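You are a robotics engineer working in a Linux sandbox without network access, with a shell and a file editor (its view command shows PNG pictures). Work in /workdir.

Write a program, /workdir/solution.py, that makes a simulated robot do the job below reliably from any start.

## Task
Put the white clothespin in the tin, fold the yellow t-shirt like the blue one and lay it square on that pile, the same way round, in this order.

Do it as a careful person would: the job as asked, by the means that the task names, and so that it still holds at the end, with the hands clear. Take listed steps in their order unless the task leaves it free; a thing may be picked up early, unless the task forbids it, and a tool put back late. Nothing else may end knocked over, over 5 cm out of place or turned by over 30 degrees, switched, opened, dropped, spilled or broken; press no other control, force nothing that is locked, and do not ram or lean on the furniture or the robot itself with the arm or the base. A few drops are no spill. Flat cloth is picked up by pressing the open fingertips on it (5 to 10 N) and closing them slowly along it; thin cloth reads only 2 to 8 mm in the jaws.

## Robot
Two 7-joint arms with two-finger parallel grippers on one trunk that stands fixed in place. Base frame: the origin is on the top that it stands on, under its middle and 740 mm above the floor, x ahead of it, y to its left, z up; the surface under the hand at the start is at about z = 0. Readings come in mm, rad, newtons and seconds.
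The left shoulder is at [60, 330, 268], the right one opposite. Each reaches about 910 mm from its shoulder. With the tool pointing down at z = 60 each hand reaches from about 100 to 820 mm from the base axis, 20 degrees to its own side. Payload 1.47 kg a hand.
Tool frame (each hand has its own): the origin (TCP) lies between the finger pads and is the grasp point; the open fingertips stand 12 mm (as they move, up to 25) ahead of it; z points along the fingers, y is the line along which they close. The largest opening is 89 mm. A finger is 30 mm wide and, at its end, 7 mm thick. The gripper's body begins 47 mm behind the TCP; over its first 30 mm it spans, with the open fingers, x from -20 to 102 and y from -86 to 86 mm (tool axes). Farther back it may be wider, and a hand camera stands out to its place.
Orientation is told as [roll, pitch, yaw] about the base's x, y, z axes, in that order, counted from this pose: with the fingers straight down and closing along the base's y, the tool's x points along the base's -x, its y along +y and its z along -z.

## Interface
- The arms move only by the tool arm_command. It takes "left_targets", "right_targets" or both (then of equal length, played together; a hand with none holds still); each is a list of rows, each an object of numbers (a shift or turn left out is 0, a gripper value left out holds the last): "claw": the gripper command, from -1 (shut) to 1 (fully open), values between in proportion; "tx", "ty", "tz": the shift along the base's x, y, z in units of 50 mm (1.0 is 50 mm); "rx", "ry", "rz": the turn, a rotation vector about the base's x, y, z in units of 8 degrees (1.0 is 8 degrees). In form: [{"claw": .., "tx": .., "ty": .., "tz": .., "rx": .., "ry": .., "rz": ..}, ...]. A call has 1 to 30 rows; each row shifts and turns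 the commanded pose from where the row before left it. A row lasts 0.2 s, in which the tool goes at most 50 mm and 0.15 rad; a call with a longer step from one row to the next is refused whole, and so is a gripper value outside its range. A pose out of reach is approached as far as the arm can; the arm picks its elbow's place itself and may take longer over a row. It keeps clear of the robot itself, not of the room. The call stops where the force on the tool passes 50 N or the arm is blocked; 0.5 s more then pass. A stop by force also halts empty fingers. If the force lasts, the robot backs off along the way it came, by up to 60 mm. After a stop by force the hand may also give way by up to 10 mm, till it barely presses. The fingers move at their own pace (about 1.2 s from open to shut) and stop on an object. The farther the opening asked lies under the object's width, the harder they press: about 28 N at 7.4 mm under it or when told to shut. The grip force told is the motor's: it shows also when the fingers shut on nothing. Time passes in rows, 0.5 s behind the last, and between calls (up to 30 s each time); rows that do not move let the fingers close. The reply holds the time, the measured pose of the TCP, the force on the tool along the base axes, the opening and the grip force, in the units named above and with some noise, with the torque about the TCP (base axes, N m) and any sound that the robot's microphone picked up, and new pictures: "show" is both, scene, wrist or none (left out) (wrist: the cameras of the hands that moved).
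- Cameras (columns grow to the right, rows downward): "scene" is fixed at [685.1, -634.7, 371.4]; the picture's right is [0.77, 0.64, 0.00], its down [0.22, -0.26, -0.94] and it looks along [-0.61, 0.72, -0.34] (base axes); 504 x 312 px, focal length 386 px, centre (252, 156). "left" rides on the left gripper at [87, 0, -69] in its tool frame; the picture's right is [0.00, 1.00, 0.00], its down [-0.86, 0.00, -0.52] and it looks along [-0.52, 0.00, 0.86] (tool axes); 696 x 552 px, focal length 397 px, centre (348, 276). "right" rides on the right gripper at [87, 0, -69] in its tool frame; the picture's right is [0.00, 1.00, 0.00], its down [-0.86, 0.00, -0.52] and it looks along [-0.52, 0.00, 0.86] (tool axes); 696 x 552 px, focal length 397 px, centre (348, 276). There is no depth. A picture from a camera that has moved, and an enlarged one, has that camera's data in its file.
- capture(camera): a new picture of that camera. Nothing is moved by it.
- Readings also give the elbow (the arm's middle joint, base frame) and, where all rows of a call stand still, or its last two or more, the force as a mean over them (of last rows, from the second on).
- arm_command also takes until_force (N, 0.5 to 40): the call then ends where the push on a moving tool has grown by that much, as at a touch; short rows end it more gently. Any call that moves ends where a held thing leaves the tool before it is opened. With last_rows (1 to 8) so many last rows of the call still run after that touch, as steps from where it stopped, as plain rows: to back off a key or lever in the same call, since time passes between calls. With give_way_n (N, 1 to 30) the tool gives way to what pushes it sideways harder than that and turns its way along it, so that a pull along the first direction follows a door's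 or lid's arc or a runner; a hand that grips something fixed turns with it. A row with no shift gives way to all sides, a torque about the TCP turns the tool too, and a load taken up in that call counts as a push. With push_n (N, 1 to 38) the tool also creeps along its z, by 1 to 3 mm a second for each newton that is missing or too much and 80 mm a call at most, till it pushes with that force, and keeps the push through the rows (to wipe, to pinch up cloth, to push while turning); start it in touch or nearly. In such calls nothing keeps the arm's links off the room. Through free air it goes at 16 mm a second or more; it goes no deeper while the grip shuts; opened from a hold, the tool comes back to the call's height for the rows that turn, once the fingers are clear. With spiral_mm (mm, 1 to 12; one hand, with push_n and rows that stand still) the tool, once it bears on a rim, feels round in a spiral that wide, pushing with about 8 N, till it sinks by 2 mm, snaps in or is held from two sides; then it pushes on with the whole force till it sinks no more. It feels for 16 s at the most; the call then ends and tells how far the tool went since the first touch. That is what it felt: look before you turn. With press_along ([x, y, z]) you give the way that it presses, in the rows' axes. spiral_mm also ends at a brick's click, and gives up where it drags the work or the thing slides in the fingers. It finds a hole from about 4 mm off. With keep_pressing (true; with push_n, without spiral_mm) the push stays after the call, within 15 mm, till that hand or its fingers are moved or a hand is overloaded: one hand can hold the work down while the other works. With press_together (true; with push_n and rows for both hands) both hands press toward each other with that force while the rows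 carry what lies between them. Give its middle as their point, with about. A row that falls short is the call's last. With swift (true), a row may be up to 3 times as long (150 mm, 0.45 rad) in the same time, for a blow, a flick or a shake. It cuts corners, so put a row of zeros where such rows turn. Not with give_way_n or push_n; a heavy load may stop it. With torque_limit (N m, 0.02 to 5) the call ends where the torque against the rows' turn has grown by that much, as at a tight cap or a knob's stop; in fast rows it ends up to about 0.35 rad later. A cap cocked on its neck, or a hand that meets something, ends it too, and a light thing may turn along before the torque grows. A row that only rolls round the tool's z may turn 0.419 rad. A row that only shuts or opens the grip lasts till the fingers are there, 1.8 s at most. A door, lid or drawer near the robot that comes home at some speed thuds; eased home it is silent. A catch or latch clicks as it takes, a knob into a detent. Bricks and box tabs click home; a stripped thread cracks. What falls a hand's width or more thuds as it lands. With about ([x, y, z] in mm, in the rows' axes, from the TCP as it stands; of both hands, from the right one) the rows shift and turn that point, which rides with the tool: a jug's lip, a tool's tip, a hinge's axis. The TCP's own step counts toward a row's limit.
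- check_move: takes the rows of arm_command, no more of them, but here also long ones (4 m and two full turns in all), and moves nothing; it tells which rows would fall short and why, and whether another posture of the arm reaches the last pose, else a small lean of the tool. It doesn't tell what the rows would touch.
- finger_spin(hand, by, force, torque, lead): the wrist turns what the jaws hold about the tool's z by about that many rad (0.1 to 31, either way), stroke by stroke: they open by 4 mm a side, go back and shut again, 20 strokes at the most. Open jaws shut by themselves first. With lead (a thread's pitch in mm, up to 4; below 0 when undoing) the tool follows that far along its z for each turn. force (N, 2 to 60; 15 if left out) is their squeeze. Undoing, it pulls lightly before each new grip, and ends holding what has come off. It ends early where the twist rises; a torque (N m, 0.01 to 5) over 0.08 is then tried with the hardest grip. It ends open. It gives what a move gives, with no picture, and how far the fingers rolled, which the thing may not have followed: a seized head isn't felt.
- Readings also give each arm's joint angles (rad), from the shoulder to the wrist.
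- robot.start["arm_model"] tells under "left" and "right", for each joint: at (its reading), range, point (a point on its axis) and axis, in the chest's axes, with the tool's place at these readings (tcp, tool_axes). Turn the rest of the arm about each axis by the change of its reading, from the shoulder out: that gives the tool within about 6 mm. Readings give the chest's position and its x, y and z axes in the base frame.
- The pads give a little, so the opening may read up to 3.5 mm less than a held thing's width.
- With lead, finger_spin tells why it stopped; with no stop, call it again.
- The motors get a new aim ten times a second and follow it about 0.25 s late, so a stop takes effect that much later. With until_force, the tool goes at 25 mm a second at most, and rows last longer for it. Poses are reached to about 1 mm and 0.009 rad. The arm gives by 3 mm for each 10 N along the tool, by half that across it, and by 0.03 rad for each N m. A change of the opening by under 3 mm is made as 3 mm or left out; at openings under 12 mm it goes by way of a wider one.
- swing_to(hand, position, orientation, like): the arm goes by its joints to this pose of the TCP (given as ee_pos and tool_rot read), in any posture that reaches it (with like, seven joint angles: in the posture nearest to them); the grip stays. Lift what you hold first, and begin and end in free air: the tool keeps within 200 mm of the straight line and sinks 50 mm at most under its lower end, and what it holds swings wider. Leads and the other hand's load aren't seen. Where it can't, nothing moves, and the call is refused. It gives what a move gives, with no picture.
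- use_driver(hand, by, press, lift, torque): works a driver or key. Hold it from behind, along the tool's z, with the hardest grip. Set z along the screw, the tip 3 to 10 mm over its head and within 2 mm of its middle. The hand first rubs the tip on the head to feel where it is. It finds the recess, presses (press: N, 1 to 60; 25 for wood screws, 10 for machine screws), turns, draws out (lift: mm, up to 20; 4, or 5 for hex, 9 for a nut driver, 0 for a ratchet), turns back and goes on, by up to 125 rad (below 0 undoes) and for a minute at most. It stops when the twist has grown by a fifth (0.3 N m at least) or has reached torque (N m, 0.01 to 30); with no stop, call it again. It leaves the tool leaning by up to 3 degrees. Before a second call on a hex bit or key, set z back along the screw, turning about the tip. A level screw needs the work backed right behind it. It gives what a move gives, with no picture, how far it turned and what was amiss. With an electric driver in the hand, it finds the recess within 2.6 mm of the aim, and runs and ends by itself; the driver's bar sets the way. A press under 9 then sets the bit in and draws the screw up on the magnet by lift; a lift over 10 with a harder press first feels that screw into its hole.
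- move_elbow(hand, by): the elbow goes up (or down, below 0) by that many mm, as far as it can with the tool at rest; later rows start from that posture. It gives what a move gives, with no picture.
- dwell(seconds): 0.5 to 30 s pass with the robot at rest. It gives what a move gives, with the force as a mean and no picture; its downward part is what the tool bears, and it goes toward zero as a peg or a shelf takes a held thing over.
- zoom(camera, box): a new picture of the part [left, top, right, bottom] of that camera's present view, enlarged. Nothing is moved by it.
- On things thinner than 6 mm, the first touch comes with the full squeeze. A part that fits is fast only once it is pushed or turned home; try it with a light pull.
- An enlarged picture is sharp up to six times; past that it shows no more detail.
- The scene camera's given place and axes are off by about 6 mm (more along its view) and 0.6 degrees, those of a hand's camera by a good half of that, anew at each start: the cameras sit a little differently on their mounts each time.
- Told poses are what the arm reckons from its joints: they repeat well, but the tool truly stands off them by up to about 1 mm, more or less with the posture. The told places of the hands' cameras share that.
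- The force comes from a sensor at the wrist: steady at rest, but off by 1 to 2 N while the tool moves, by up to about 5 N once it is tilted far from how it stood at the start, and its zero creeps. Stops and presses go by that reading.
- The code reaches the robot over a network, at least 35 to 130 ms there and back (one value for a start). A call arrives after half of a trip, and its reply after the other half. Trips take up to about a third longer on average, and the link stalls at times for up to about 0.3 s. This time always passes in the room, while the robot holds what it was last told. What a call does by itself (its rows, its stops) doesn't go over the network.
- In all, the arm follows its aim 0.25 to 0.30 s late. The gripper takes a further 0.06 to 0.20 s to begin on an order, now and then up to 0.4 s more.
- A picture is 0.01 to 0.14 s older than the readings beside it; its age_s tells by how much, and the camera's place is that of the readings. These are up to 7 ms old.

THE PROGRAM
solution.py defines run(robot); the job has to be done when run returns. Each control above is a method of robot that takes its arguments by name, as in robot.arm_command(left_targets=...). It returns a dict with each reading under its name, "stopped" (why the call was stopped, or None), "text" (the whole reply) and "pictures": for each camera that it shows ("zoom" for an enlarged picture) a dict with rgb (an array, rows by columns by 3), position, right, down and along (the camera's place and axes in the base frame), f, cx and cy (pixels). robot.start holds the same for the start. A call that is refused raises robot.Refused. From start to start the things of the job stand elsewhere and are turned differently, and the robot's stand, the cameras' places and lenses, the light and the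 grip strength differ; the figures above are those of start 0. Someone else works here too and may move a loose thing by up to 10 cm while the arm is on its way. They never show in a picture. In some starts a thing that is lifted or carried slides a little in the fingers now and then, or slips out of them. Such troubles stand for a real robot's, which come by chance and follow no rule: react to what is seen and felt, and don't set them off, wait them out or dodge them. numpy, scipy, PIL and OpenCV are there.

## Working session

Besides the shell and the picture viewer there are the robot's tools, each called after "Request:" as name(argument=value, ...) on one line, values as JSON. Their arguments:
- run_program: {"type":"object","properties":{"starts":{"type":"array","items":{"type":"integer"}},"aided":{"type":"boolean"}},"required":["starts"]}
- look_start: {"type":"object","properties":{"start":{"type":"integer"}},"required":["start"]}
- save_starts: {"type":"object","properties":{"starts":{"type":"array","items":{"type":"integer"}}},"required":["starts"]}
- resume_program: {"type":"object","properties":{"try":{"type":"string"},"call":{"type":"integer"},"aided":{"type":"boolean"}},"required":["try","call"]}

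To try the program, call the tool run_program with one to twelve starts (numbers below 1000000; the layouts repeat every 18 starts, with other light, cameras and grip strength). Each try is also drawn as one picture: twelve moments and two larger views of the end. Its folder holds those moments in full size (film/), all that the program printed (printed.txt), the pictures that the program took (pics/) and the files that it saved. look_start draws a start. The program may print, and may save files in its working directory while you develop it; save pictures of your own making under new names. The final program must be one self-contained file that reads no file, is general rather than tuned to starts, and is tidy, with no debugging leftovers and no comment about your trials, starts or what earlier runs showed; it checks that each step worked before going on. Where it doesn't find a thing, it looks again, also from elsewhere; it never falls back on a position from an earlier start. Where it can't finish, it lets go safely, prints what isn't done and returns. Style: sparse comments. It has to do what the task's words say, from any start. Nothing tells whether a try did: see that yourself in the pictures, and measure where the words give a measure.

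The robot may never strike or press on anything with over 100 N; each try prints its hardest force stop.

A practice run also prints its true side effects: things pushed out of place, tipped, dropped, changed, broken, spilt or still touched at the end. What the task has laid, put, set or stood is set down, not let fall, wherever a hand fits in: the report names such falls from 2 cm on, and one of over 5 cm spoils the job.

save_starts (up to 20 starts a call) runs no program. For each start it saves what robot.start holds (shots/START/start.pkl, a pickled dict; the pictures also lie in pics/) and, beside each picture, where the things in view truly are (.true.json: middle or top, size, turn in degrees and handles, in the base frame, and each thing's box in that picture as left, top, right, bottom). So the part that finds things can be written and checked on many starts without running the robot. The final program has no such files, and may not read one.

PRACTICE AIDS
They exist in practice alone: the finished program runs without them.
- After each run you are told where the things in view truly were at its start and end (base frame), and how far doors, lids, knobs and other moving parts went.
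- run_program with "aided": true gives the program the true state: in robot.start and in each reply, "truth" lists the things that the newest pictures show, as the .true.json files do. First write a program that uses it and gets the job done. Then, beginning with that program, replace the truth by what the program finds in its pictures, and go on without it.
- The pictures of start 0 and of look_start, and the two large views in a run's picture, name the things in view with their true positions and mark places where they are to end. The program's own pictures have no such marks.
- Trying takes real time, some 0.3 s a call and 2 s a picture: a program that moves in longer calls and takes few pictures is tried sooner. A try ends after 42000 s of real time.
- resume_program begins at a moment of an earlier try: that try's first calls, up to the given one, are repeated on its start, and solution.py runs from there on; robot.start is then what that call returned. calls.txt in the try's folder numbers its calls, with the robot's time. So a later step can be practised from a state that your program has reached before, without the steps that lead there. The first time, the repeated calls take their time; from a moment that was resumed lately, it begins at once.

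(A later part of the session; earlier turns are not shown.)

Request:
run_program(starts=[109], aided=true)

```text
start 109: the program ran to its end; ended at 417 s after 142 calls; force stops 0; side effects: none; picture: runs/024_start109/film.png
truly, at the start (base frame, mm): white clothespin middle [113.0, -159.0, 8.0], turned -128.0 degrees; tin top [211.0, 384.0, 4.0], turned -76.0 degrees; yellow t-shirt middle [366.0, 11.0, 2.0], its own corners (two of the hem, then the upper outer ends) [[116.0, 148.0, 2.0], [157.0, -183.0, 2.0], [511.0, -226.0, 3.0], [449.0, 275.0, 3.0]], the middle of its top edge [567.0, 35.0, 2.0], 100% lying open; folded blue t-shirt middle [453.0, 408.0, 31.0], turned -102.0 degrees; folded green t-shirt middle [451.0, 408.0, 10.0], turned -104.0 degrees; pink clothespin middle [234.0, 400.0, 12.0], turned -73.0 degrees; red tin middle [211.0, 384.0, 18.0], turned -76.0 degrees
truly, at the end (base frame, mm): tin top [211.0, 384.0, 4.0], turned -76.0 degrees; yellow t-shirt middle [366.0, 11.0, 2.0], its own corners (two of the hem, then the upper outer ends) [[116.0, 148.0, 2.0], [157.0, -183.0, 2.0], [511.0, -226.0, 3.0], [449.0, 275.0, 3.0]], the middle of its top edge [567.0, 35.0, 2.0], 100% lying open; red tin middle [211.0, 384.0, 18.0], turned -76.0 degrees; folded blue t-shirt middle [453.0, 408.0, 31.0], turned -102.0 degrees; pink clothespin middle [234.0, 400.0, 12.0], turned -73.0 degrees; folded green t-shirt middle [451.0, 408.0, 10.0], turned -104.0 degrees
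```

```bash
cd /workdir; cut -c1-420 runs/024_start109/log.txt
```

```text
(354.5, -19) lean 0 apart 114 arrive True 113.9 
      fold True   
(354.5, -19) lean 0 apart 110 arrive True 110.5 
      fold True   
(354.5, -19) lean 0 apart 106 arrive True 108.1 
      fold True   
(354.5, -19) lean 0 apart 100 arrive True 106.6 
      fold False left hand out of reach, approached as far as the arm can: row 5 (row 5: the arm would meet the other arm; short by 10.0 mm and 0.0 rad) [[442.0, 49.0, 107.0], [463.0, -55.0, 109.0]] [0.291, 0.136, 0.342, 2.187, -0.044, 0.812, 2.403]
(354.5, -19) lean 0.05 apart 114 arrive True 113.0 
      fold True   
(354.5, -19) lean 0.05 apart 110 arrive True 109.4 
      fold True   
(354.5, -19) lean 0.05 apart 106 arrive True 105.2 
      fold True   
(354.5, -19) lean 0.05 apart 100 arrive True 99.0 
      fold True   
(354.5, -19) lean 0.05 apart 92 arrive True 95.6 
      fold True   
(354.5, -19) lean 0.1 apart 114 arrive True 113.5 
      fold True   
(354.5, -19) lean 0.1 apart 110 arrive True 109.2 
      fold True   
(354.5, -19) lean 0.1 apart 106 arrive True 106.0 
      fold True   
(354.5, -19) lean 0.1 apart 100 arrive True 99.1 
      fold True   
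(354.5, -19) lean 0.1 apart 92 arrive True 92.5 
      fold True   
(330, -5) lean 0 apart 114 arrive True 113.5 
      fold True   
(330, -5) lean 0 apart 110 arrive True 110.3 
      fold True   
(330, -5) lean 0 apart 106 arrive True 108.5 
      fold True   
(330, -5) lean 0 apart 100 arrive True 107.3 
      fold False left hand out of reach, approached as far as the arm can: row 22 (row 22: the arm would meet the other arm; short by 24.0 mm and 0.0 rad) [[284.0, 38.0, 42.0], [270.0, -66.0, 57.0]] [-0.106, -0.117, 1.052, 2.66, 0.216, 0.492, 2.374]
(330, -5) lean 0.05 apart 114 arrive True 113.6 
      fold True   
(330, -5) lean 0.05 apart 110 arrive True 110.1 
      fold True   
(330, -5) lean 0.05 apart 106 arrive True 105.4 
      fold True   
(330, -5) lean 0.05 apart 100 arrive True 99.9 
      fold True   
(330, -5) lean 0.05 apart 92 arrive True 95.5 
      fold True   
(330, -5) lean 0.1 apart 114 arrive True 114.9 
      fold True   
(330, -5) lean 0.1 apart 110 arrive True 110.6 
      fold True   
(330, -5) lean 0.1 apart 106 arrive True 105.5 
      fold True   
(330, -5) lean 0.1 apart 100 arrive True 99.9 
      fold True   
(330, -5) lean 0.1 apart 92 arrive True 90.7 
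      fold True   
(415, 145) lean 0 apart 114 arrive True 112.6 
      fold True   
(415, 145) lean 0 apart 110 arrive True 110.6 
      fold True   
(415, 145) lean 0 apart 106 arrive True 108.5 
      fold True   
(415, 145) lean 0 apart 100 arrive True 107.2 
      fold True   
(415, 145) lean 0 apart 92 arrive False 103.0 left hand out of reach, approached as far as the arm can: row 1 (row 1: the arm would meet the other arm; short by 34.0 mm and 0.017 rad) || right hand out of reach, approached as far as the arm can: row 1 (row 1: the arm would meet the other arm; short by 30.0 mm and 0.017 rad)
      fold False left hand out of reach, approached as far as the arm can: row 1 (row 1: the arm would meet the other arm; short by 26.0 mm and 0.0 rad) [[352.0, 188.0, 62.0], [388.0, 89.0, 63.0]] [-1.566, 0.585, 1.916, 2.698, -0.731, 0.808, 2.707]
(415, 145) lean 0.05 apart 114 arrive True 112.9 
      fold True   
(415, 145) lean 0.05 apart 110 arrive True 110.9 
      fold True   
(415, 145) lean 0.05 apart 106 arrive True 105.9 
      fold True   
(415, 145) lean 0.05 apart 100 arrive True 100.4 
      fold True   
(415, 145) lean 0.05 apart 92 arrive True 95.5 
      fold True   
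(415, 145) lean 0.1 apart 114 arrive True 114.2 
      fold True   
(415, 145) lean 0.1 apart 110 arrive True 110.3 
      fold True   
(415, 145) lean 0.1 apart 106 arrive True 106.5 
      fold True   
(415, 145) lean 0.1 apart 100 arrive True 100.9 
      fold True   
(415, 145) lean 0.1 apart 92 arrive True 93.5 
      fold True   
END
```

```bash
cd /workdir; ls; ls dev; wc -l dev/p*.py; cat dev/mkfinal.sh; cat dev/ed.py; cat dev/p5_shirt.py
```

```text
dev
dev_013
dev_020
out
pics
runs
shots
solution.py
start0
arm.py
cat.py
col.py
dbg.py
e1.py
e10run.py
e11run.py
e12run.py
e2.py
e3.py
e4.py
e5.py
e6.py
e7.py
e7run.py
e8run.py
e9run.py
ed.py
fin.py
fin2.py
lib.py
mk.sh
mk11.sh
mkfinal.sh
mkpin.sh
mock.py
montage.py
p1_geo.py
p2_vis.py
p3_arm.py
p4_pin.py
p5_shirt.py
plan.py
pre.py
queue.json
rect.py
seq.py
strip.py
t1.py
t10.py
t11.py
t12.py
t13.py
t14.py
t15.py
t16.py
t2.py
t3.py
t4.py
t5.py
t6.py
t7.py
t8.py
t9.py
tr.py
v6.py
var.py
vis.py
x.json
  113 dev/p1_geo.py
  228 dev/p2_vis.py
  166 dev/p3_arm.py
  183 dev/p4_pin.py
  264 dev/p5_shirt.py
    4 dev/plan.py
   13 dev/pre.py
  971 total
cd /workdir; cat dev/p1_geo.py dev/p2_vis.py dev/p3_arm.py dev/p4_pin.py dev/p5_shirt.py | python3 -c "import sys,re; print(re.sub(r'\n{4,}', '\n\n\n', sys.stdin.read()).rstrip())" > solution.py
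def sub(f,a,b):
    f='/workdir/dev/'+f; s=open(f).read(); assert s.count(a)==1,(f,a,s.count(a)); open(f,'w').write(s.replace(a,b))
def between(f,a,b,new):
    f='/workdir/dev/'+f; s=open(f).read(); i=s.index(a); j=s.index(b,i) if b else len(s); open(f,'w').write(s[:i]+new+s[j:])


# ---------------------------------------------------------------- the t-shirt

SIDE_BITE = 32.0  # opening for a pinch of the spread shirt
CROSS_BITE = 68.0  # wide enough to gather the folded-in sides as well
CROSS_INSET = 27.0
HANDS_APART = 110.0  # the closest that the two grippers work side by side
HEM_TAPER = 8.0  # the hem half spreads when it is turned under, so it is folded narrower
EDGE_IN, EDGE_OUT = 42.0, 12.0  # the fingers' places on either side of the folded shirt's edge
EDGE_ROLL = 0.18
EDGE_SHARE = 0.51  # where along that edge it is held
DRAG_HEIGHT = 115.0
DRAG_LAG = 4.0  # the drawn shirt stays behind the hand by this much


def nearer(xy):
    return min(HANDS, key=lambda h: distance_from(h, xy))


def middle_of(cloth):
    return cloth.frame(cloth.length / 2, 0)


def see_pile(arms, near=None):
    for attempt in range(4):
        if near is None:
            near = search(arms, attempt + 1, "the folded blue t-shirt", find_blue)[0].origin
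        hand = nearer(near)
        arms.park(other(hand))
        for _ in range(3):
            picture = arms.look_at(hand, at(near, PILE_TOP), 360, 0.0)
            pile, patch = (picture and find(picture) for find in (find_pile, find_blue))
            if pile and np.linalg.norm(middle_of(pile) - near) < 30:
                return pile
            near = patch.origin if patch else near
        near = None
    raise Failure("cannot make out the pile")


def see_cloth(arms, hand, near, distance, z, heading=None, straight=0.85):
    """Measures the yellow shirt from above; without a heading it is taken to lie spread."""
    for attempt in range(6):
        arms.park(other(hand))
        picture = arms.look_at(hand, at(near, z), distance, heading or 0.0)
        pixels = picture and yellow_outline(picture)
        if pixels is None:
            near = search(arms, attempt + 1, "the yellow t-shirt", find_yellow)[0].origin
            continue
        outline = picture.on_plane(pixels, z)
        middle = boxed(outline, heading or 0.0)[0].origin
        if np.linalg.norm(middle - near) < 40:
            if picture.whole(pixels):
                return measure(outline, collar_heading(outline) if heading is None else heading, straight)
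            distance = min(distance + 90, 620)
        near = middle
    raise Failure("cannot see the whole yellow t-shirt")


def pinch(arms, poses, force, slide=(0.0, 0.0)):
    """Presses the open fingertips on the cloth and closes them along it; gives the thinnest bite."""
    hovers = {h: (p + UP * 110, R, w) for h, (p, R, w) in poses.items()}
    if not arms.swing(hovers):
        arms.park(*poses)
        if not arms.swing(hovers):
            raise Failure("cannot reach the t-shirt")
    arms.go({h: [(p + UP * 40, R, w), (p, R, w)] for h, (p, R, w) in poses.items()})
    for _ in range(5):
        arms.command({h: [{}] * 3 for h in poses}, push_n=force)
        if min(arms.push(h) for h in poses) > 3:
            break
    if any(slide):
        rows = {h: [{"claw": claw(w), "tx": slide[0] / 250, "ty": slide[1] / 250} for w in np.linspace(pose[2], 11, 6)[1:]]
                + [{"claw": -1.0}] for h, pose in poses.items()}
    else:
        rows = {h: [{"claw": claw(w)} for w in np.linspace(pose[2], 0, 4)[1:]] for h, pose in poses.items()}
    arms.command(rows, push_n=force)
    return min(arms.width(h) for h in poses)


def unpinch(arms, poses):
    arms.grip({h: pose[2] for h, pose in poses.items()})
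    arms.rise(poses, 60)


def fold_under(arms, spots, rotations, inward, bite, layers, lift, taut, rest):
    """Lifts the cloth by the fold line until the flap hangs, then lays it back so that the flap trails underneath.

    lift is the height and the way inward at the top, and the way inward at the end."""
    height, top, end = lift
    middle = np.mean(list(spots.values()), 0)

    def pose(hand, way, z, width=0, pull=taut):
        xy = spots[hand] + inward * way + unit(spots[hand] - middle) * pull / 2
        return reaching(hand, at(xy, z), rotations[hand], inward, width)

    for attempt in range(3):
        poses = {h: pose(h, 0, rest - 4, min(bite + 8 * attempt, 84), 0) for h in spots}
        thinnest = pinch(arms, poses, 7 + attempt)
        if thinnest > layers or (attempt == 2 and thinnest > 1.2):
            break
        unpinch(arms, poses)
    else:
        raise Failure("cannot get hold of the t-shirt")
    arms.go({h: [pose(h, 0, 15, 0, 0), pose(h, top / 2, height * 0.55), pose(h, top, height),
                 pose(h, (top + end) / 2, (height + rest) / 2), pose(h, end, rest)] for h in spots}, step=32)
    if max(arms.tip(h)[2] for h in spots) > rest + 15:
        arms.go({h: [pose(h, end, rest + 4)] for h in spots}, step=25)
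    release = 18 + bite / 4
    arms.grip({h: release for h in spots})
    arms.go({h: [pose(h, end - 20, rest + 8, release), pose(h, end - 35, rest + 50, release)] for h in spots}, step=25)


def fold_side(arms, frame, length, side, half, shift, height):
    """Folds one side under along a line `half` from the middle; gives the shirt's expected new middle."""
    ends = frame(22, side * (half - HEM_TAPER)), frame(length - 40, side * (half + 1))
    spots = dict(zip(("right", "left"), ends))
    rotations = {h: tool(frame.heading) for h in spots}
    fold_under(arms, spots, rotations, -side * frame.left, SIDE_BITE, 1.2, (height, height - 13 - shift, -shift), 6, 8)
    return frame(length / 2, side * (shift + SIDE_BITE / 2))


def line_beside(cloth, side, distance):
    """The frame that runs along one side of the cloth, this far inside it."""
    us = np.linspace(40, 230, 12)
    edge = spans(cloth.outline, 0, us)[:, int(side > 0)]
    lean = slope(us, edge)
    return cloth.frame.moved(0, np.median(edge - lean * us) - side * distance, math.atan(lean))


def fold_sides(arms, shirt, half):
    """The side away from the robot's middle goes last, as the first fold also draws the shirt to the middle."""
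    frame, length, kept = shirt.frame, shirt.length, shirt.width / 2
    offset = middle_of(shirt)[1]
    first = -1 if offset * frame.left[1] > 0 else 1
    shift = float(np.clip(abs(offset) - 16, 20, 115))
    for side, height, straight in ((first, 165, 0.5), (-first, 145, 0.85)):
        for _ in range(3):
            near = fold_side(arms, frame, length, side, half, shift, height)
            near = near - side * frame.left * (80 if side == first else 0)
            shift = 0
            cloth = see_cloth(arms, "left", near, 540, 5, frame.heading, straight)
            frame = line_beside(cloth, -side, kept)
            reach = (side * cloth.outline[:, 1]).max() + cloth.width / 2 - kept
            if reach < half + 25:
                break
        else:
            raise Failure("a side of the t-shirt does not stay folded")
        kept = cloth.width - kept
    return cloth


def fold_in_half(arms, strip):
    """Folds the hem half under the collar half; gives the expected middle of the result."""
    u = strip.length / 2 - 7
    hem, waist, chest = spans(strip.outline, 0, [40, u, strip.length - 60])
    crease = strip.frame.moved(u, waist.mean(), math.atan2(chest.mean() - hem.mean(), strip.length - 100))
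    apart = max(np.ptp(waist) - 2 * CROSS_INSET, HANDS_APART)
    sides = {"left": 1, "right": -1}
    spots = {h: crease(0, side * apart / 2) for h, side in sides.items()}
    rotations = {h: tool(crease.heading + side * math.pi / 2) for h, side in sides.items()}
    fold_under(arms, spots, rotations, crease.ahead, CROSS_BITE, 5.7, (u + 21 - CROSS_BITE / 2, u - 14, -30), 3, 12)
    return crease(u / 2 - 20 - CROSS_BITE / 2, 0)


def overlap_error(cloth, pile):
    """The farthest that an edge of the cloth lies from the same edge of the pile."""
    uv = pile.frame.local(cloth.frame.origin + cloth.outline @ [cloth.frame.ahead, cloth.frame.left])
    return max(abs(uv.min(0) - pile.outline.min(0)).max(), abs(uv.max(0) - pile.outline.max(0)).max())


def lay_on_pile(arms, hand, packet, pile):
    """Takes the folded shirt by the middle of one side and draws it up over the pile; False if the hold is poor."""
    side = 1 if pile.frame.local(middle_of(packet))[1] < 0 else -1
    u = EDGE_SHARE * packet.length
    edge = spans(packet.outline, 0, [u])[0, int(side > 0)]
    goal = pile.frame.moved((pile.length - packet.length) / 2, side * DRAG_LAG)
    held = 5.5 - EDGE_IN
    spot = pile.frame.local(packet.frame(u, edge + side * held)) - [pile.length / 2, 0]
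    floor = PILE_TOP if (abs(spot) < [pile.length / 2 + 15, pile.width / 2 + EDGE_IN]).all() else 0

    def pose(frame, beyond, z, width=0, roll=EDGE_ROLL, along=0):
        R = tilted(tool(frame.heading), -side * frame.left, roll)
        return reaching(hand, at(frame(u + along, edge + side * beyond), z), R, frame.left, width)

    def let_go(frame, z):
        arms.play({hand: [pose(frame, held + (w - 11) / 2, z, w) for w in np.linspace(11, 70, 6)[1:]]})
        arms.rise([hand], z + 50)

    # Only the outer finger travels, so that the layers under the inner one don't shift.
    bite = EDGE_IN + EDGE_OUT
    poses = {hand: pose(packet.frame, (EDGE_OUT - EDGE_IN) / 2, floor + 13, bite)}
    if pinch(arms, poses, 9, -side * packet.frame.left * (bite - 11) / 2) < 6.2:
        let_go(packet.frame, floor + 10)
        return False
    gap = -side * goal.local(packet.frame(u, 0))[1]
    arms.go({hand: [pose(packet.frame, held, floor + 22), pose(packet.frame, held + 15, DRAG_HEIGHT, roll=0)]}, step=20)
    way = [pose(goal, held - min(short, gap - 15), DRAG_HEIGHT, roll=0) for short in (230, 120, 37)]
    drawn = arms.go({hand: way[:2]}, step=25) and arms.go({hand: [way[2], pose(goal, held, PILE_TOP + 20)]}, step=20)
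    if not drawn:
        set_down(arms, hand)
        return False
    let_go(goal, PILE_TOP + 20)
    for along in (-28, 28):
        above, flat = (pose(goal, held, PILE_TOP + z, 24, 0, along) for z in (55, 4))
        arms.go({hand: [above]})
        arms.go({hand: [flat]}, step=5, until_force=4)
        arms.go({hand: [above]}, step=20)
    return True


def set_down(arms, hand):
    """Lowers whatever the hand holds until it bears, and lets go."""
    if arms.state[hand + "_grip_force"] > 3 and arms.width(hand) > 1:
        p, R, _ = arms.pose(hand)
        arms.go({hand: [(p - UP * max(arms.tip(hand)[2] - 6, 0), R, None)]}, step=5, until_force=3)
        arms.grip({hand: arms.width(hand) + 20})
    arms.rise([hand], 110)


def fold_shirt(arms, width):
    near = search(arms, 1, "the yellow t-shirt", find_yellow)[0].origin
    strip = fold_sides(arms, see_cloth(arms, "left", near, 560, 3, straight=0.5), width / 2)
    for _ in range(3):
        near = fold_in_half(arms, strip)
        cloth = see_cloth(arms, "left", near, 400, 15, strip.frame.heading)
        if cloth.length < 0.9 * strip.length:
            return cloth
        strip = cloth
    raise Failure("the t-shirt does not stay folded in half")


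def stack_shirt(arms, packet, pile):
    for _ in range(5):
        pile = see_pile(arms, middle_of(pile)) if overlap_error(packet, pile) > pile.width + 20 else pile
        hand = nearer(middle_of(pile))
        packet = see_cloth(arms, hand, middle_of(packet), 360, 18, packet.frame.heading, 0.8)
        near, z = (middle_of(pile), PILE_TOP + 18) if lay_on_pile(arms, hand, packet, pile) else (middle_of(packet), 18)
        packet = see_cloth(arms, hand, near, 360, z, packet.frame.heading, 0.8)
        if np.linalg.norm(middle_of(packet) - middle_of(pile)) < 30:
            break
    else:
        raise Failure("the folded t-shirt did not get onto the pile")
    if overlap_error(packet, pile) > 25:
        raise Failure(f"its edges lie up to {overlap_error(packet, pile):.0f} mm off those of the pile")


# ---------------------------------------------------------------- the job

def run(robot):
    arms = Arms(robot)
    undone = ["put the clothespin in the tin", "fold the t-shirt", "lay it square on the pile"]
    try:
        put_pin_in_tin(arms)
        undone.pop(0)
        pile = see_pile(arms)
        packet = fold_shirt(arms, pile.width)
        undone.pop(0)
        stack_shirt(arms, packet, pile)
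    except (Failure, robot.Refused) as reason:
        print(f"Not done: {', '.join(undone)} ({reason}).")
        for hand in HANDS:
            set_down(arms, hand)
    arms.park(*HANDS)
```

```bash
cd /workdir; cat dev/p1_geo.py dev/p2_vis.py
```

```text
import itertools
import math
from collections import namedtuple

import cv2
import numpy as np
from scipy.spatial.transform import Rotation

HANDS = ("left", "right")
SHOULDER = {"left": np.array([60.0, 330.0, 268.0]), "right": np.array([60.0, -330.0, 268.0])}
POSTS = np.array([SHOULDER["left"][:2], SHOULDER["right"][:2], (0.0, 0.0)])  # the arms' columns and the trunk
FRONT = 240.0  # from here on the hands are clear of them
DOWN = np.diag([-1.0, 1.0, -1.0])
UP = np.array([0.0, 0.0, 1.0])
OPEN = 89.0
FINGERTIP = 25.0
WRIST = 247.0
CAMERA = np.array([87.0, 0.0, -69.0])
FINGERTIPS_SEEN = np.array([0.0, 20.2, 105.7])  # the middle of the open fingertips, in camera axes
FINGERTIPS_APART = 96.8
PIN_TOP = 16.0
TIN_TOP = 35.0
PILE_TOP = 42.0

Tin = namedtuple("Tin", "frame length width lane")
Cloth = namedtuple("Cloth", "frame length width outline")  # the frame lies in the middle of the near edge


class Failure(Exception):
    """A step that could not be done."""


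# ---------------------------------------------------------------- geometry

def unit(v):
    v = np.asarray(v, float)
    return v / max(np.linalg.norm(v), 1e-9)


def wrap(angle, period=2 * math.pi):
    return (angle + period / 2) % period - period / 2


def at(xy, z=0.0):
    return np.array([xy[0], xy[1], z], float)


def bearing(v):
    return math.atan2(v[1], v[0])


def turn(vector):
    return Rotation.from_rotvec(vector).as_matrix()


def tool(heading):
    """Fingers straight down, the camera's side towards the heading."""
    return turn(UP * (heading + math.pi)) @ DOWN


def tilted(R, towards, angle):
    """Swings the fingertips towards a level direction."""
    return turn(np.cross(unit(at(towards)), UP) * angle) @ R


def outward(hand, xy):
    return np.asarray(xy)[:2] - SHOULDER[hand][:2]


def tip_pose(tip, R, width=None):
    return tip - FINGERTIP * R[:, 2], R, width


def stretch(hand, pose):
    """Distance from the shoulder to the wrist."""
    axis = pose[1][:, 2]
    d = pose[0] - WRIST * axis - SHOULDER[hand]
    along = d @ axis
    return math.hypot(along, np.linalg.norm(d - along * axis) - 76)


def reaching(hand, tip, R, plane, width=None):
    """The fingertip pose, tilted within an upright plane as little as the reach allows."""
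    poses = [tip_pose(tip, tilted(R, plane, math.radians(a)), width) for a in sorted(range(-44, 45, 2), key=abs)]
    return min(poses, key=lambda pose: max(stretch(hand, pose), 620))


def view_pose(target, heading, distance, pitch=0.35, width=OPEN):
    """Puts the target into the part of the picture that the fingers leave free."""
    R = tilted(tool(heading), (math.cos(heading), math.sin(heading)), pitch)
    return target - R @ (unit([-0.385, 0, 0.923]) * distance + CAMERA), R, width


class Frame:
    """A place and heading on the table: u runs along the heading, v to its left."""

    def __init__(self, origin, heading):
        self.origin = np.array(origin[:2], float)
        self.heading = float(heading)
        self.ahead = np.array([math.cos(heading), math.sin(heading)])
        self.left = np.array([-self.ahead[1], self.ahead[0]])

    def __call__(self, u, v):
        return self.origin + self.ahead * u + self.left * v

    def local(self, xy):
        d = np.asarray(xy)[..., :2] - self.origin
        return np.stack([d @ self.ahead, d @ self.left], -1)

    def moved(self, u, v, angle=0.0):
        return Frame(self(u, v), self.heading + angle)


# ---------------------------------------------------------------- seeing

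def disc(size):
    size = max(3, int(size) | 1)
    return cv2.getStructuringElement(cv2.MORPH_ELLIPSE, (size, size))


def area(points):
    return cv2.contourArea(points.astype(np.float32))


def outlines(mask, least):
    """Outer contours in pixels, the largest first."""
    found, _ = cv2.findContours(mask.astype(np.uint8), cv2.RETR_EXTERNAL, cv2.CHAIN_APPROX_NONE)
    return sorted((c[:, 0] for c in found if cv2.contourArea(c) >= least), key=lambda c: -area(c))


class Picture:
    def __init__(self, data):
        self.position = np.array(data["position"], float)
        self.axes = np.array([data["right"], data["down"], data["along"]], float).T
        self.f, self.centre = data["f"], np.array([data["cx"], data["cy"]])
        rgb = cv2.GaussianBlur(data["rgb"].astype(np.float32) / 255, (0, 0), 0.8)
        h, s, v = self.hue, self.saturation, self.value = cv2.split(cv2.cvtColor(rgb, cv2.COLOR_RGB2HSV))
        brown = (h > 12) & (h < 33) & (s > 0.3) & (v > 0.2)
        table = np.clip(np.median(h[brown]), 19, 29) if brown.mean() > 0.08 else 24
        tint = wrap(h - table, 360)
        self.wood = (abs(tint) < 11) & (s * v > 0.09)
        self.yellow = (tint > 9.5) & (tint < 45) & (s > 0.42) & (v > 0.22)
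        self.red = (tint < -11) & (tint > -80) & (s > 0.22) & (v > 0.1)  # pink as well
        self.blue = (h > 195) & (h < 245) & (s > 0.3) & (v > 0.15)

    def on_plane(self, pixels, z):
        rays = np.c_[(pixels - self.centre) / self.f, np.ones(len(pixels))] @ self.axes.T
        reach = (z - self.position[2]) / np.minimum(rays[:, 2], -1e-3)
        return (self.position + rays * reach[:, None])[:, :2]

    def pixels(self, mm):
        return mm * self.f / self.position[2]

    def filled(self, outline):
        return cv2.fillPoly(np.zeros(self.hue.shape, np.uint8), [outline], 1)

    def whole(self, outline):
        return outline.min() > 1 and (outline.max(0) < np.array(self.hue.shape[::-1]) - 2).all()

    def footprint(self, outline, bottom, top):
        """What the outline of a solid, convex thing leaves for its ground plan."""
        hull = cv2.convexHull(outline)[:, 0]
        low, high = (self.on_plane(hull, z).astype(np.float32) for z in (bottom, top))
        size, common = cv2.intersectConvexConvex(low, high)
        return common[:, 0].astype(float) if size > 50 else high.astype(float)

    def mount_error(self):
        """How far the camera sits from its told place, from where it sees the open fingertips."""
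        dark = ((self.saturation * self.value < 0.09) & (self.value < 0.55)).astype(np.uint8)
        tips = []
        for column in (106, 470):
            patch = cv2.morphologyEx(dark[305:410, column:column + 120], cv2.MORPH_OPEN, np.ones((5, 5), np.uint8))
            labels = cv2.connectedComponents(patch)[1]
            if not labels[-1].any():
                return None
            finger = labels == np.bincount(labels[-1][labels[-1] > 0]).argmax()
            widths = finger.sum(1)
            top = int(np.argmax(widths >= 12))
            if not (0 < top < 75 and 25 < widths[top + 5] < 37 and 43 < widths[top + 25] < 61):
                return None
            tips.append([column + np.nonzero(finger[top + 2:top + 8])[1].mean(), 305 + top])
        a, b = (np.array(tips) - self.centre) / self.f
        if abs(a[1] - b[1]) > 0.015:
            return None
        return FINGERTIPS_SEEN - np.r_[(a + b) / 2, 1] * FINGERTIPS_APART / (b[0] - a[0])


def boxed(points, heading):
    """Centre frame, length and width of the points' box along a heading."""
    frame = Frame((0, 0), heading)
    low, high = frame.local(points).min(0), frame.local(points).max(0)
    return frame.moved(*(low + high) / 2), *(high - low)


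def long_axis(polygon):
    m = cv2.moments(polygon.astype(np.float32))
    return math.atan2(2 * m["mu11"], m["mu20"] - m["mu02"]) / 2


def tightest_box(points):
    _, (a, b), degrees = cv2.minAreaRect(points.astype(np.float32))
    return boxed(points, wrap(math.radians(degrees) + (0 if a >= b else math.pi / 2), math.pi))


def pale_outlines(picture, pale):
    """Small pale patches with their mask; the stricter pass parts them from glare on the table."""
    rise = cv2.morphologyEx(pale, cv2.MORPH_TOPHAT, np.ones((int(picture.pixels(45)) | 1,) * 2, np.uint8))
    for least, saturation in ((0.2, 0.3), (0.33, 0.2)):
        mask = (rise > least) & (picture.saturation < saturation) & (picture.value > 0.45) & ~picture.red
        mask = cv2.morphologyEx(mask.astype(np.uint8), cv2.MORPH_CLOSE, disc(picture.pixels(4)))
        for outline in filter(picture.whole, outlines(mask, 40)):
            yield outline, mask


def find_pin(picture):
    """Centre frame of the white clothespin: a small, slim, pale thing that lies by itself."""
    pale = picture.value * (1 - picture.saturation)
    found = []
    for outline, mask in pale_outlines(picture, pale):
        hull = cv2.convexHull(outline)[:, 0]
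        shape = picture.on_plane(hull, PIN_TOP - 3)
        frame, length, width = boxed(shape, long_axis(shape))
        if not (62 < length < 98 and 9 < width < 42) or np.linalg.norm(POSTS - frame.origin, axis=1).min() < 75:
            continue
        body = picture.filled(hull)
        ring = cv2.dilate(body, disc(picture.pixels(16))) > cv2.dilate(body, disc(picture.pixels(6)))
        alone = (picture.wood | picture.yellow | picture.red)[ring].mean()
        contrast = np.percentile(pale[body > 0], 75) - np.percentile(pale[ring], 60)
        white = ((mask & body) > 0) & (picture.saturation < 0.23)
        if alone > 0.7 and contrast > 0.25 and white.sum() > 0.33 * body.sum():
            plan = picture.footprint(outline, 1, PIN_TOP)
            found.append((alone + contrast - abs(length - 77) / 40, boxed(plan, frame.heading)[0]))
    return max(found, key=lambda f: f[0])[1] if found else None


def find_tin(picture):
    """Centre frame of the red tin, its size, and the middle of the widest free lane in it."""
    mask = cv2.morphologyEx((picture.red & (picture.saturation > 0.3)).astype(np.uint8), cv2.MORPH_OPEN, disc(3))
    mask = cv2.morphologyEx(mask, cv2.MORPH_CLOSE, disc(picture.pixels(8)))
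    for outline in filter(picture.whole, outlines(mask, 600)):
        frame, length, width = tightest_box(picture.footprint(outline, 8, TIN_TOP))
        body = picture.filled(cv2.convexHull(outline)[:, 0]) > 0
        red = body & picture.red
        if not (100 < length < 150 and 62 < width < 108 and red.sum() > 0.55 * body.sum()):
            continue
        hue = wrap(picture.hue, 360)
        pinker = red & (hue < np.median(hue[red]) - 10) & (picture.value > np.median(picture.value[red]))
        lane = 0.0
        for pink in outlines(pinker, picture.pixels(11) ** 2)[:1]:
            across = frame.local(picture.on_plane(pink, PIN_TOP + 2))[:, 1]
            lanes = (-width / 2 + 8, across.min()), (across.max(), width / 2 - 8)
            lane = float(np.mean(max(lanes, key=lambda ends: ends[1] - ends[0])))
        return Tin(frame, length, width, lane)
    return None


def spans(points, axis, places):
    """The lowest and highest crossing of an outline with lines across the given axis."""
    p, q = points, np.roll(points, -1, 0)
    ends = np.zeros((len(places), 2))
    for i, place in enumerate(places):
        k = (p[:, axis] <= place) != (q[:, axis] <= place)
        if k.any():
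            share = (place - p[k, axis]) / (q[k, axis] - p[k, axis])
            across = p[k, 1 - axis] + share * (q[k, 1 - axis] - p[k, 1 - axis])
            ends[i] = across.min(), across.max()
    return ends


def slope(x, y):
    i, j = np.triu_indices(len(x), len(x) // 3)
    return float(np.median((y[j] - y[i]) / (x[j] - x[i])))


def measure(outline, heading, straight=0.8):
    """Fits the near edge and, over a share of the length, the two sides of a piece of cloth."""
    frame = Frame(outline.mean(0), heading)
    for _ in range(3):
        uv = frame.local(outline)
        us = uv[:, 0].min() + np.ptp(uv[:, 0]) * np.linspace(0.12, straight, 24)
        sides = spans(uv, 0, us)
        right, left = np.median(sides, 0)
        vs = right + (left - right) * np.linspace(0.2, 0.8, 24)
        near = spans(uv, 1, vs)[:, 0]
        skew = (slope(us, sides[:, 0]) + slope(us, sides[:, 1]) - slope(vs, near)) / 3
        frame = frame.moved(np.median(near), (left + right) / 2, math.atan(skew))
    uv = frame.local(outline)
    return Cloth(frame, uv[:, 0].max(), left - right, uv)


def yellow_outline(picture):
    mask = cv2.morphologyEx(picture.yellow.astype(np.uint8), cv2.MORPH_OPEN, disc(3))
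    return next(iter(outlines(mask, picture.pixels(110) ** 2)), None)


def find_yellow(picture):
    outline = yellow_outline(picture)
    return None if outline is None else boxed(picture.on_plane(outline, 3), 0)[0]


def collar_heading(outline):
    """Along a spread shirt's line of symmetry, towards the end with the sleeves."""
    m = cv2.moments(outline.astype(np.float32))
    middle = m["m10"] / m["m00"], m["m01"] / m["m00"]
    places = np.linspace(-170, 170, 18)

    def profile(heading):
        return spans(Frame(middle, heading).local(outline), 0, places)

    heading = min(np.radians(np.arange(-90, 90, 3)), key=lambda a: abs(profile(a).sum(1)).mean())
    widths = np.diff(profile(heading))[:, 0]
    return heading if places[widths.argmax()] > 0 else wrap(heading + math.pi)


def blue_outlines(picture):
    """Blue patches that bear a pale print, with the print's pixels."""
    mask = cv2.morphologyEx(picture.blue.astype(np.uint8), cv2.MORPH_OPEN, disc(3))
    for outline in outlines(mask, picture.pixels(70) ** 2):
        body = picture.filled(cv2.convexHull(outline)[:, 0]) > 0
        marks = body & (picture.saturation < 0.2) & (picture.value > np.median(picture.value[body]))
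        if marks.sum() > 0.02 * body.sum():
            yield outline, np.argwhere(marks)[:, ::-1]


def find_blue(picture):
    for outline, _ in blue_outlines(picture):
        return boxed(picture.on_plane(outline, PILE_TOP), 0)[0]
    return None


def find_pile(picture):
    """The folded blue shirt, headed from its fold, where the print is, to its collar."""
    for outline, marks in blue_outlines(picture):
        shape = picture.on_plane(outline, PILE_TOP - 5)
        frame, length, width = tightest_box(shape)
        if picture.whole(outline) and 140 < width < length < 300 and area(shape) > 0.83 * length * width:
            flipped = frame.local(picture.on_plane(marks, PILE_TOP))[:, 0].mean() > 0
            return measure(shape, wrap(frame.heading + math.pi * flipped), 0.7)
    return None
```

```bash
cd /workdir; cat dev/p3_arm.py dev/p4_pin.py; cat dev/mk.sh; cat dev/t12.py; cat dev/pre.py
```

```text
# ---------------------------------------------------------------- motion

def claw(width):
    return float(np.clip(2 * width / OPEN - 1, -1, 1))


def row_count(pairs, step):
    return max(1, *(math.ceil(max(np.linalg.norm(b[0] - a[0]) / step,
                                  Rotation.from_matrix(b[1] @ a[1].T).magnitude() / 0.14)) for a, b in pairs))


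def between(a, b, k):
    spin = Rotation.from_matrix(b[1] @ a[1].T).as_rotvec()
    return a[0] + (b[0] - a[0]) * k, turn(spin * k) @ a[1], b[2]


def rows_along(start, poses):
    rows = []
    for a, b in zip([start] + poses, poses):
        step = (b[0] - a[0]) / 50
        spin = Rotation.from_matrix(b[1] @ a[1].T).as_rotvec() / math.radians(8)
        rows.append(dict(zip(("tx", "ty", "tz", "rx", "ry", "rz"), map(float, (*step, *spin)))))
        if b[2] is not None:
            rows[-1]["claw"] = claw(b[2])
    return rows


def polar(hand, pose):
    """Radius, bearing and height about the arm's own base, the wrist's twist and the tool's tilt."""
    p, R = pose[:2]
    d = outward(hand, p)
    heading = bearing(R[:, 0])
    tilt = Rotation.from_matrix(tool(heading).T @ R).as_rotvec()
    return np.array([np.linalg.norm(d), bearing(d), p[2], wrap(heading - bearing(d)), *tilt])


def from_polar(hand, c, width):
    xy = SHOULDER[hand][:2] + c[0] * np.array([math.cos(c[1]), math.sin(c[1])])
    return at(xy, c[2]), tool(c[1] + c[3]) @ turn(c[4:]), width


def in_front(pose):
    """Where a pose between the robot's posts is entered from and left to."""
    p = pose[0].copy()
    if np.linalg.norm(POSTS - p[:2], axis=1).min() < 210:
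        p[0] = max(p[0], FRONT)
    return p, pose[1], pose[2]


class Arms:
    """Poses are (TCP, rotation matrix, opening or None)."""

    def __init__(self, robot):
        self.robot = robot
        self.state = robot.start
        self.mount_errors = {hand: [] for hand in HANDS}

    def note(self, reply):
        if "left_ee_pos" in reply:
            self.state = reply
        return reply

    def pose(self, hand):
        R = Rotation.from_euler("xyz", self.state[hand + "_tool_rot"]).as_matrix() @ DOWN
        return np.array(self.state[hand + "_ee_pos"], float), R, None

    def tip(self, hand):
        p, R, _ = self.pose(hand)
        return p + FINGERTIP * R[:, 2]

    def width(self, hand):
        return float(self.state[hand + "_grip_width"])

    def push(self, hand):
        return float(self.state[hand + "_contact_force"][2])

    def look(self, hand):
        picture = Picture(self.note(self.robot.capture(camera=hand))["pictures"][hand])
        error = picture.mount_error() if self.width(hand) > OPEN - 2 else None
        if error is not None:
            self.mount_errors[hand].append(error)
        if self.mount_errors[hand]:
            picture.position += picture.axes @ np.median(self.mount_errors[hand], 0)
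        return picture

    def command(self, rows, **options):
        return self.note(self.robot.arm_command(**{h + "_targets": r for h, r in rows.items()}, **options))

    def grip(self, widths):
        self.command({h: [{"claw": claw(w)}] for h, w in widths.items()})

    def play(self, paths, **options):
        """True if the paths were run to their ends."""
        rows = {h: rows_along(self.pose(h), path) for h, path in paths.items()}
        for i in range(0, max(map(len, rows.values())), 30):
            if self.command({h: r[i:i + 30] for h, r in rows.items()}, **options)["stopped"]:
                return False
        return all(np.linalg.norm(self.pose(h)[0] - path[-1][0]) < 12 for h, path in paths.items())

    def go(self, ways, step=45.0, **options):
        """Straight from pose to pose, the hands in step."""
        last = {h: self.pose(h) for h in ways}
        paths = {h: [] for h in ways}
        for goals in zip(*ways.values()):
            n = row_count(zip(last.values(), goals), step)
            for h, goal in zip(ways, goals):
                paths[h] += [between(last[h], goal, (i + 1) / n) for i in range(n)]
                last[h] = goal
        return self.play(paths, **options)

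    def route(self, hand, goal, n):
        """Round the arm's own base in n steps, which keeps the wrist within its range."""
        a, b = polar(hand, in_front(self.pose(hand))), polar(hand, in_front(goal))
        twist = self.state[hand + "_joint angles"][6] * (1 if hand == "left" else -1)
        a[3] = twist + wrap(a[3] - twist)
        return [from_polar(hand, a + (b - a) * i / n, goal[2]) for i in range(n + 1)] + [goal]

    def swing(self, goals):
        for n in itertools.count(1):
            routes = {h: self.route(h, goal, n) for h, goal in goals.items()}
            if all(row_count(zip(route, route[1:-1]), 45) == 1 for route in routes.values()):
                return self.go(routes)

    def can_reach(self, hand, poses):
        """Whether the arm can swing to the first pose and go on through the others."""
        if max(stretch(hand, pose) for pose in poses) > 630 or abs(polar(hand, poses[0])[3]) > 2.95:
            return False
        rows = rows_along(self.pose(hand), self.route(hand, poses[0], 8) + poses[1:])
        return "fall short" not in self.robot.check_move(**{hand + "_targets": rows})["text"]

    def rise(self, hands, height, step=45.0):
        low = {h: self.pose(h) for h in hands if self.tip(h)[2] < height - 5}
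        if low:
            self.go({h: [(p + UP * (height - self.tip(h)[2]), R, None)] for h, (p, R, _) in low.items()}, step)

    def get_clear(self, *hands):
        self.rise(hands, 55)
        cramped = [h for h in hands if self.tip(h)[2] < 125 and in_front(self.pose(h))[0][0] > self.pose(h)[0][0]]
        if cramped:
            self.go({h: [in_front(self.pose(h))] for h in cramped})
        self.rise(hands, 130)

    def withdraw(self, *hands):
        goals = {h: (at(SHOULDER[h] * [1, 1.2, 1] + [290, 0, 0], 330), tool(0), OPEN) for h in hands}
        if all(np.linalg.norm(self.pose(h)[0] - goal[0]) < 10 for h, goal in goals.items()):
            return True
        self.get_clear(*hands)
        return self.swing(goals)

    def park(self, *hands):
        """Where one arm is in the other's way, both withdraw in turn."""
        if not self.withdraw(*hands):
            for hand in ("left", "right", "left"):
                self.withdraw(hand)

    def look_at(self, hand, target, distance, heading=None):
        """A picture from as straight above the target as the arm allows."""
        self.get_clear(hand)
        radial = bearing(outward(hand, target))
        for way in (radial,) if heading is None else (heading, radial):
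            for pitch in (0.35, 0.55, 0.15, -0.05, -0.25, 0.75):
                pose = view_pose(target, way, distance, pitch)
                if self.can_reach(hand, [pose]):
                    self.swing({hand: pose})
                    return self.look(hand)
        return None


# ---------------------------------------------------------------- searching

SURVEY = (
    {"left": (240, 330, 0.1), "right": (240, -200, 0.1)},
    {"left": (470, 480, 0.35), "right": (470, -30, 0.35)},
    {"left": (170, 90, 0.1), "right": (220, -450, 0.1)},
    {"left": (200, 600, 0.1), "right": (170, -60, 0.1)},
    {"left": (430, 660, 0.35), "right": (450, -400, 0.35)},
)


def search(arms, first, name, *finders):
    """Looks over the table from one place after another until every finder has its thing."""
    found = [None] * len(finders)
    for i in range(len(SURVEY)):
        spots = SURVEY[(first + i) % len(SURVEY)]
        arms.get_clear(*HANDS)
        arms.swing({h: view_pose(at((x, y)), 0, 490, pitch) for h, (x, y, pitch) in spots.items()})
        for hand in HANDS:
            picture = arms.look(hand)
            found = [thing or find(picture) for thing, find in zip(found, finders)]
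            if all(found):
                return found
    raise Failure("cannot find " + name)


def examine(arms, hand, find, target, distances, heading=None):
    """A closer look; from farther off if the thing isn't where it was."""
    for distance in distances:
        picture = arms.look_at(hand, target, distance, heading)
        thing = picture and find(picture)
        if thing:
            return thing
    return None


def other(hand):
    return HANDS[hand == "left"]


def distance_from(hand, xy):
    return float(np.linalg.norm(outward(hand, xy)))


# ---------------------------------------------------------------- the clothespin

PIN_GRIP = 4.0  # height of the fingertips over the pin's underside
PIN_CARRY = 56.0


def stances(hand, frame, held_pitch):
    """Tool rotations with the jaws across the frame's heading, the most upright and roomy first.

    Pitching keeps both fingertips equally high, so it is preferred to rolling and skewing."""
    radial = outward(hand, frame.origin)
    post = min(POSTS - frame.origin, key=np.linalg.norm)
    towards = radial if np.linalg.norm(radial) > 640 else post
    skews = (0, 0.25, -0.25, 0.5, -0.5) if held_pitch is None else (0, 0.15, -0.15)
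    found = []
    for flip, skew, pitch, roll in itertools.product((0, math.pi), skews, np.arange(-2, 6) * 0.15, (0, 0.12, 0.25)):
        jaws = frame.moved(0, 0, flip + skew)
        R = tilted(tilted(tool(jaws.heading), jaws.ahead, pitch), jaws.left, math.copysign(roll, towards @ jaws.left))
        wrist = frame.origin - (FINGERTIP + WRIST) * R[:2, 2]
        cramped = max(0, 200 - np.linalg.norm(POSTS - wrist, axis=1).min()) / 80
        twist = abs(wrap(jaws.heading - bearing(radial)))
        cost = abs(pitch - (held_pitch or 0)) + max(0, -pitch) + 2.5 * roll + 1.5 * abs(skew) + cramped + twist / 50
        found.append((cost, R, skew, pitch, roll))
    return [stance[1:] for stance in sorted(found, key=lambda stance: stance[0])]


def way_down(arms, hand, frame, floor, held):
    """A hovering and a low pose for taking or leaving the pin, or None if the arm can't get there."""
    rises = arms.pose(hand)[1][2]
    held_pitch = math.atan2(rises[0], -rises[2]) if held else None
    for R, skew, pitch, roll in stances(hand, frame, held_pitch):
        dip = 38 * abs(math.sin(pitch - held_pitch)) if held else 0
        z = floor + PIN_GRIP + 10 * math.sin(max(abs(pitch), roll))
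        hover = tip_pose(at(frame.origin, PIN_CARRY + (dip if held else 15)), R, 0 if held else 60)
        low = tip_pose(at(frame.origin, z + dip), R, 0 if held else 32 + 36 * abs(skew))
        around = [(low[0] + offset, R, low[2]) for offset in ((-4, 4, -4), (-4, -4, -4))]
        if arms.can_reach(hand, [hover, low, *around]):
            return hover, low
    return None


def holds_pin(arms, hand):
    return 7 < arms.width(hand) < 28 and arms.state[hand + "_grip_force"] > 3


def pick_pin(arms, hand, pin):
    for _ in range(3):
        poses = way_down(arms, hand, pin, 0, held=False)
        if poses is None or not arms.swing({hand: poses[0]}):
            return False
        seen = find_pin(arms.look(hand)) or pin
        shift = at(seen.origin - pin.origin)
        if np.linalg.norm(shift) < 12 and abs(wrap(seen.heading - pin.heading, math.pi)) < 0.2:
            break
        pin = seen
    else:
        return False
    low, R, opening = poses[1]
    arms.go({hand: [(low + shift + UP * 32, R, opening)]})
    arms.go({hand: [(low + shift, R, opening)]}, step=4, until_force=5)
    if arms.push(hand) > 2.5:
        arms.go({hand: [(arms.pose(hand)[0] + UP * 3, R, None)]})
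    arms.grip({hand: 0})
    arms.rise([hand], PIN_CARRY, step=20)
    return holds_pin(arms, hand)


def set_pin_down(arms, hand, poses):
    """Lowers the pin until it bears and lets go; False if it met something on the way."""
    hover, low = poses
    arms.go({hand: [hover]})
    if arms.go({hand: [(low[0] + UP * 10, low[1], 0)]}, step=5, until_force=5):
        arms.go({hand: [(low[0] - UP * 4, low[1], 0)]}, step=2, until_force=3)
    landed = arms.pose(hand)[0][2] < low[0][2] + 15
    if landed:
        arms.grip({hand: arms.width(hand) + 11})
    arms.go({hand: [(hover[0], hover[1], None)]}, step=15)
    return landed


def carry_to_tin(arms, hand, tin):
    for _ in range(4):
        poses = holds_pin(arms, hand) and way_down(arms, hand, tin.frame.moved(0, tin.lane), 4, held=True)
        if not (poses and arms.swing({hand: poses[0]}) and holds_pin(arms, hand)):
            return
        seen = find_tin(arms.look(hand))
        if seen and np.linalg.norm(seen.frame.origin - tin.frame.origin) < 10 and set_pin_down(arms, hand, poses):
            return
        tin = examine(arms, hand, find_tin, at((seen or tin).frame.origin, 20), (250, 360)) or tin


def lay_pin_aside(arms, hand):
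    """In front of the trunk, where either hand can take it."""
    for spot in itertools.product((130, 260), (0, -90, 90)):
        poses = holds_pin(arms, hand) and way_down(arms, hand, Frame(spot, 0), 0, held=True)
        if poses and arms.swing({hand: poses[0]}):
            set_pin_down(arms, hand, poses)


def pin_lies_in(pin, tin):
    return (abs(tin.frame.local(pin.origin)) < [tin.length / 2 - 25, tin.width / 2 - 4]).all()


def pin_is_in_tin(arms, hand, tin):
    for distance in (250, 340):
        picture = arms.look_at(hand, at(tin.frame.origin, 20), distance)
        pin, seen = (picture and find(picture) for find in (find_pin, find_tin))
        if pin and seen:
            return pin_lies_in(pin, seen)
    return False


def put_pin_in_tin(arms):
    failures = dict.fromkeys(HANDS, 0)
    for attempt in range(8):
        pin, tin = search(arms, attempt // 2 * 2, "the white clothespin and the tin", find_pin, find_tin)
        able = [h for h in HANDS if distance_from(h, pin.origin) < 760] or HANDS
        hand = min(able, key=lambda h: 120 * failures[h] + max(abs(distance_from(h, xy) - 420)
                                                                for xy in (pin.origin, tin.frame.origin)))
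        failures[hand] += 1
        arms.park(other(hand))
        if pin_lies_in(pin, tin) and pin_is_in_tin(arms, hand, tin):
            return
        in_reach = distance_from(hand, tin.frame.origin) < 760
        if in_reach:
            tin = examine(arms, hand, find_tin, at(tin.frame.origin, 20), (250, 360))
        pin = tin and examine(arms, hand, find_pin, at(pin.origin, 10), (240, 360))
        if pin and pick_pin(arms, hand, pin):
            if in_reach:
                carry_to_tin(arms, hand, tin)
            if holds_pin(arms, hand):
                lay_pin_aside(arms, hand)
            elif pin_is_in_tin(arms, hand, tin):
                return
    raise Failure("the clothespin did not get into the tin")


cd /workdir; cat dev/p1_geo.py dev/p2_vis.py dev/p3_arm.py dev/p4_pin.py dev/p5_shirt.py dev/dbg.py dev/e7.py dev/var.py dev/e8run.py > solution.py
for f in ('p1_geo','p2_vis','p3_arm','p4_pin','p5_shirt'): exec(open(f'dev/{f}.py').read())
import sys,glob; sys.path.insert(0,'dev')
from rect import load
for d in sys.argv[1:]:
    fs=sorted(glob.glob(d+'/pics/*_left.png'))
    if len(fs)>25: continue
    piles=[p for p in (find_pile(Picture(load(f))) for f in fs[-6:-1]) if p]
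    if not piles: print(d,'no pile'); continue
    pile=piles[-1]; p=Picture(load(fs[-1])); c=measure(p.on_plane(yellow_outline(p),60),pile.frame.heading,.8)
    uv = pile.frame.local(c.frame.origin + c.outline @ [c.frame.ahead, c.frame.left])
    print(d,'edges: fold %+.0f right %+.0f collar %+.0f left %+.0f'%(*(uv.min(0)-pile.outline.min(0)),*(uv.max(0)-pile.outline.max(0))),'size %.0fx%.0f vs %.0fx%.0f'%(c.length,c.width,pile.length,pile.width),'turn %.1f'%math.degrees(c.frame.heading-pile.frame.heading),'fill %.2f'%(area(c.outline)/np.prod(tightest_box(c.outline)[1:])))
for f in ('p1_geo','p2_vis','p3_arm','p4_pin','p5_shirt'): exec(open(f'dev/{f}.py').read())
import sys,glob; sys.path.insert(0,'dev')
from rect import load, top
ims=[]
k=int(sys.argv[1])
for d in sys.argv[2:]:
    d=glob.glob('runs/'+d+'*')[0]
    p=load(sorted(glob.glob(d+'/pics/*_left.png'))[k]); P=Picture(p)
    c=measure(P.on_plane(yellow_outline(P),18),0.1,.8)
    im=top(p,middle_of(c),(330,300),18,1.0,c.frame.heading); h,w=im.shape[:2]
    cv2.rectangle(im,(int(w/2-94.5),int(h/2-114.5)),(int(w/2+94.5),int(h/2+114.5)),(255,0,255),1); cv2.putText(im,d[5:],(3,18),0,.5,(255,255,255),1); ims.append(im)
while len(ims)>5 and len(ims)%5: ims.append(ims[0]*0)
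cv2.imwrite('out/b.png',np.vstack([np.hstack(ims[i:i+5]) for i in range(0,len(ims),5)])[...,::-1])
```

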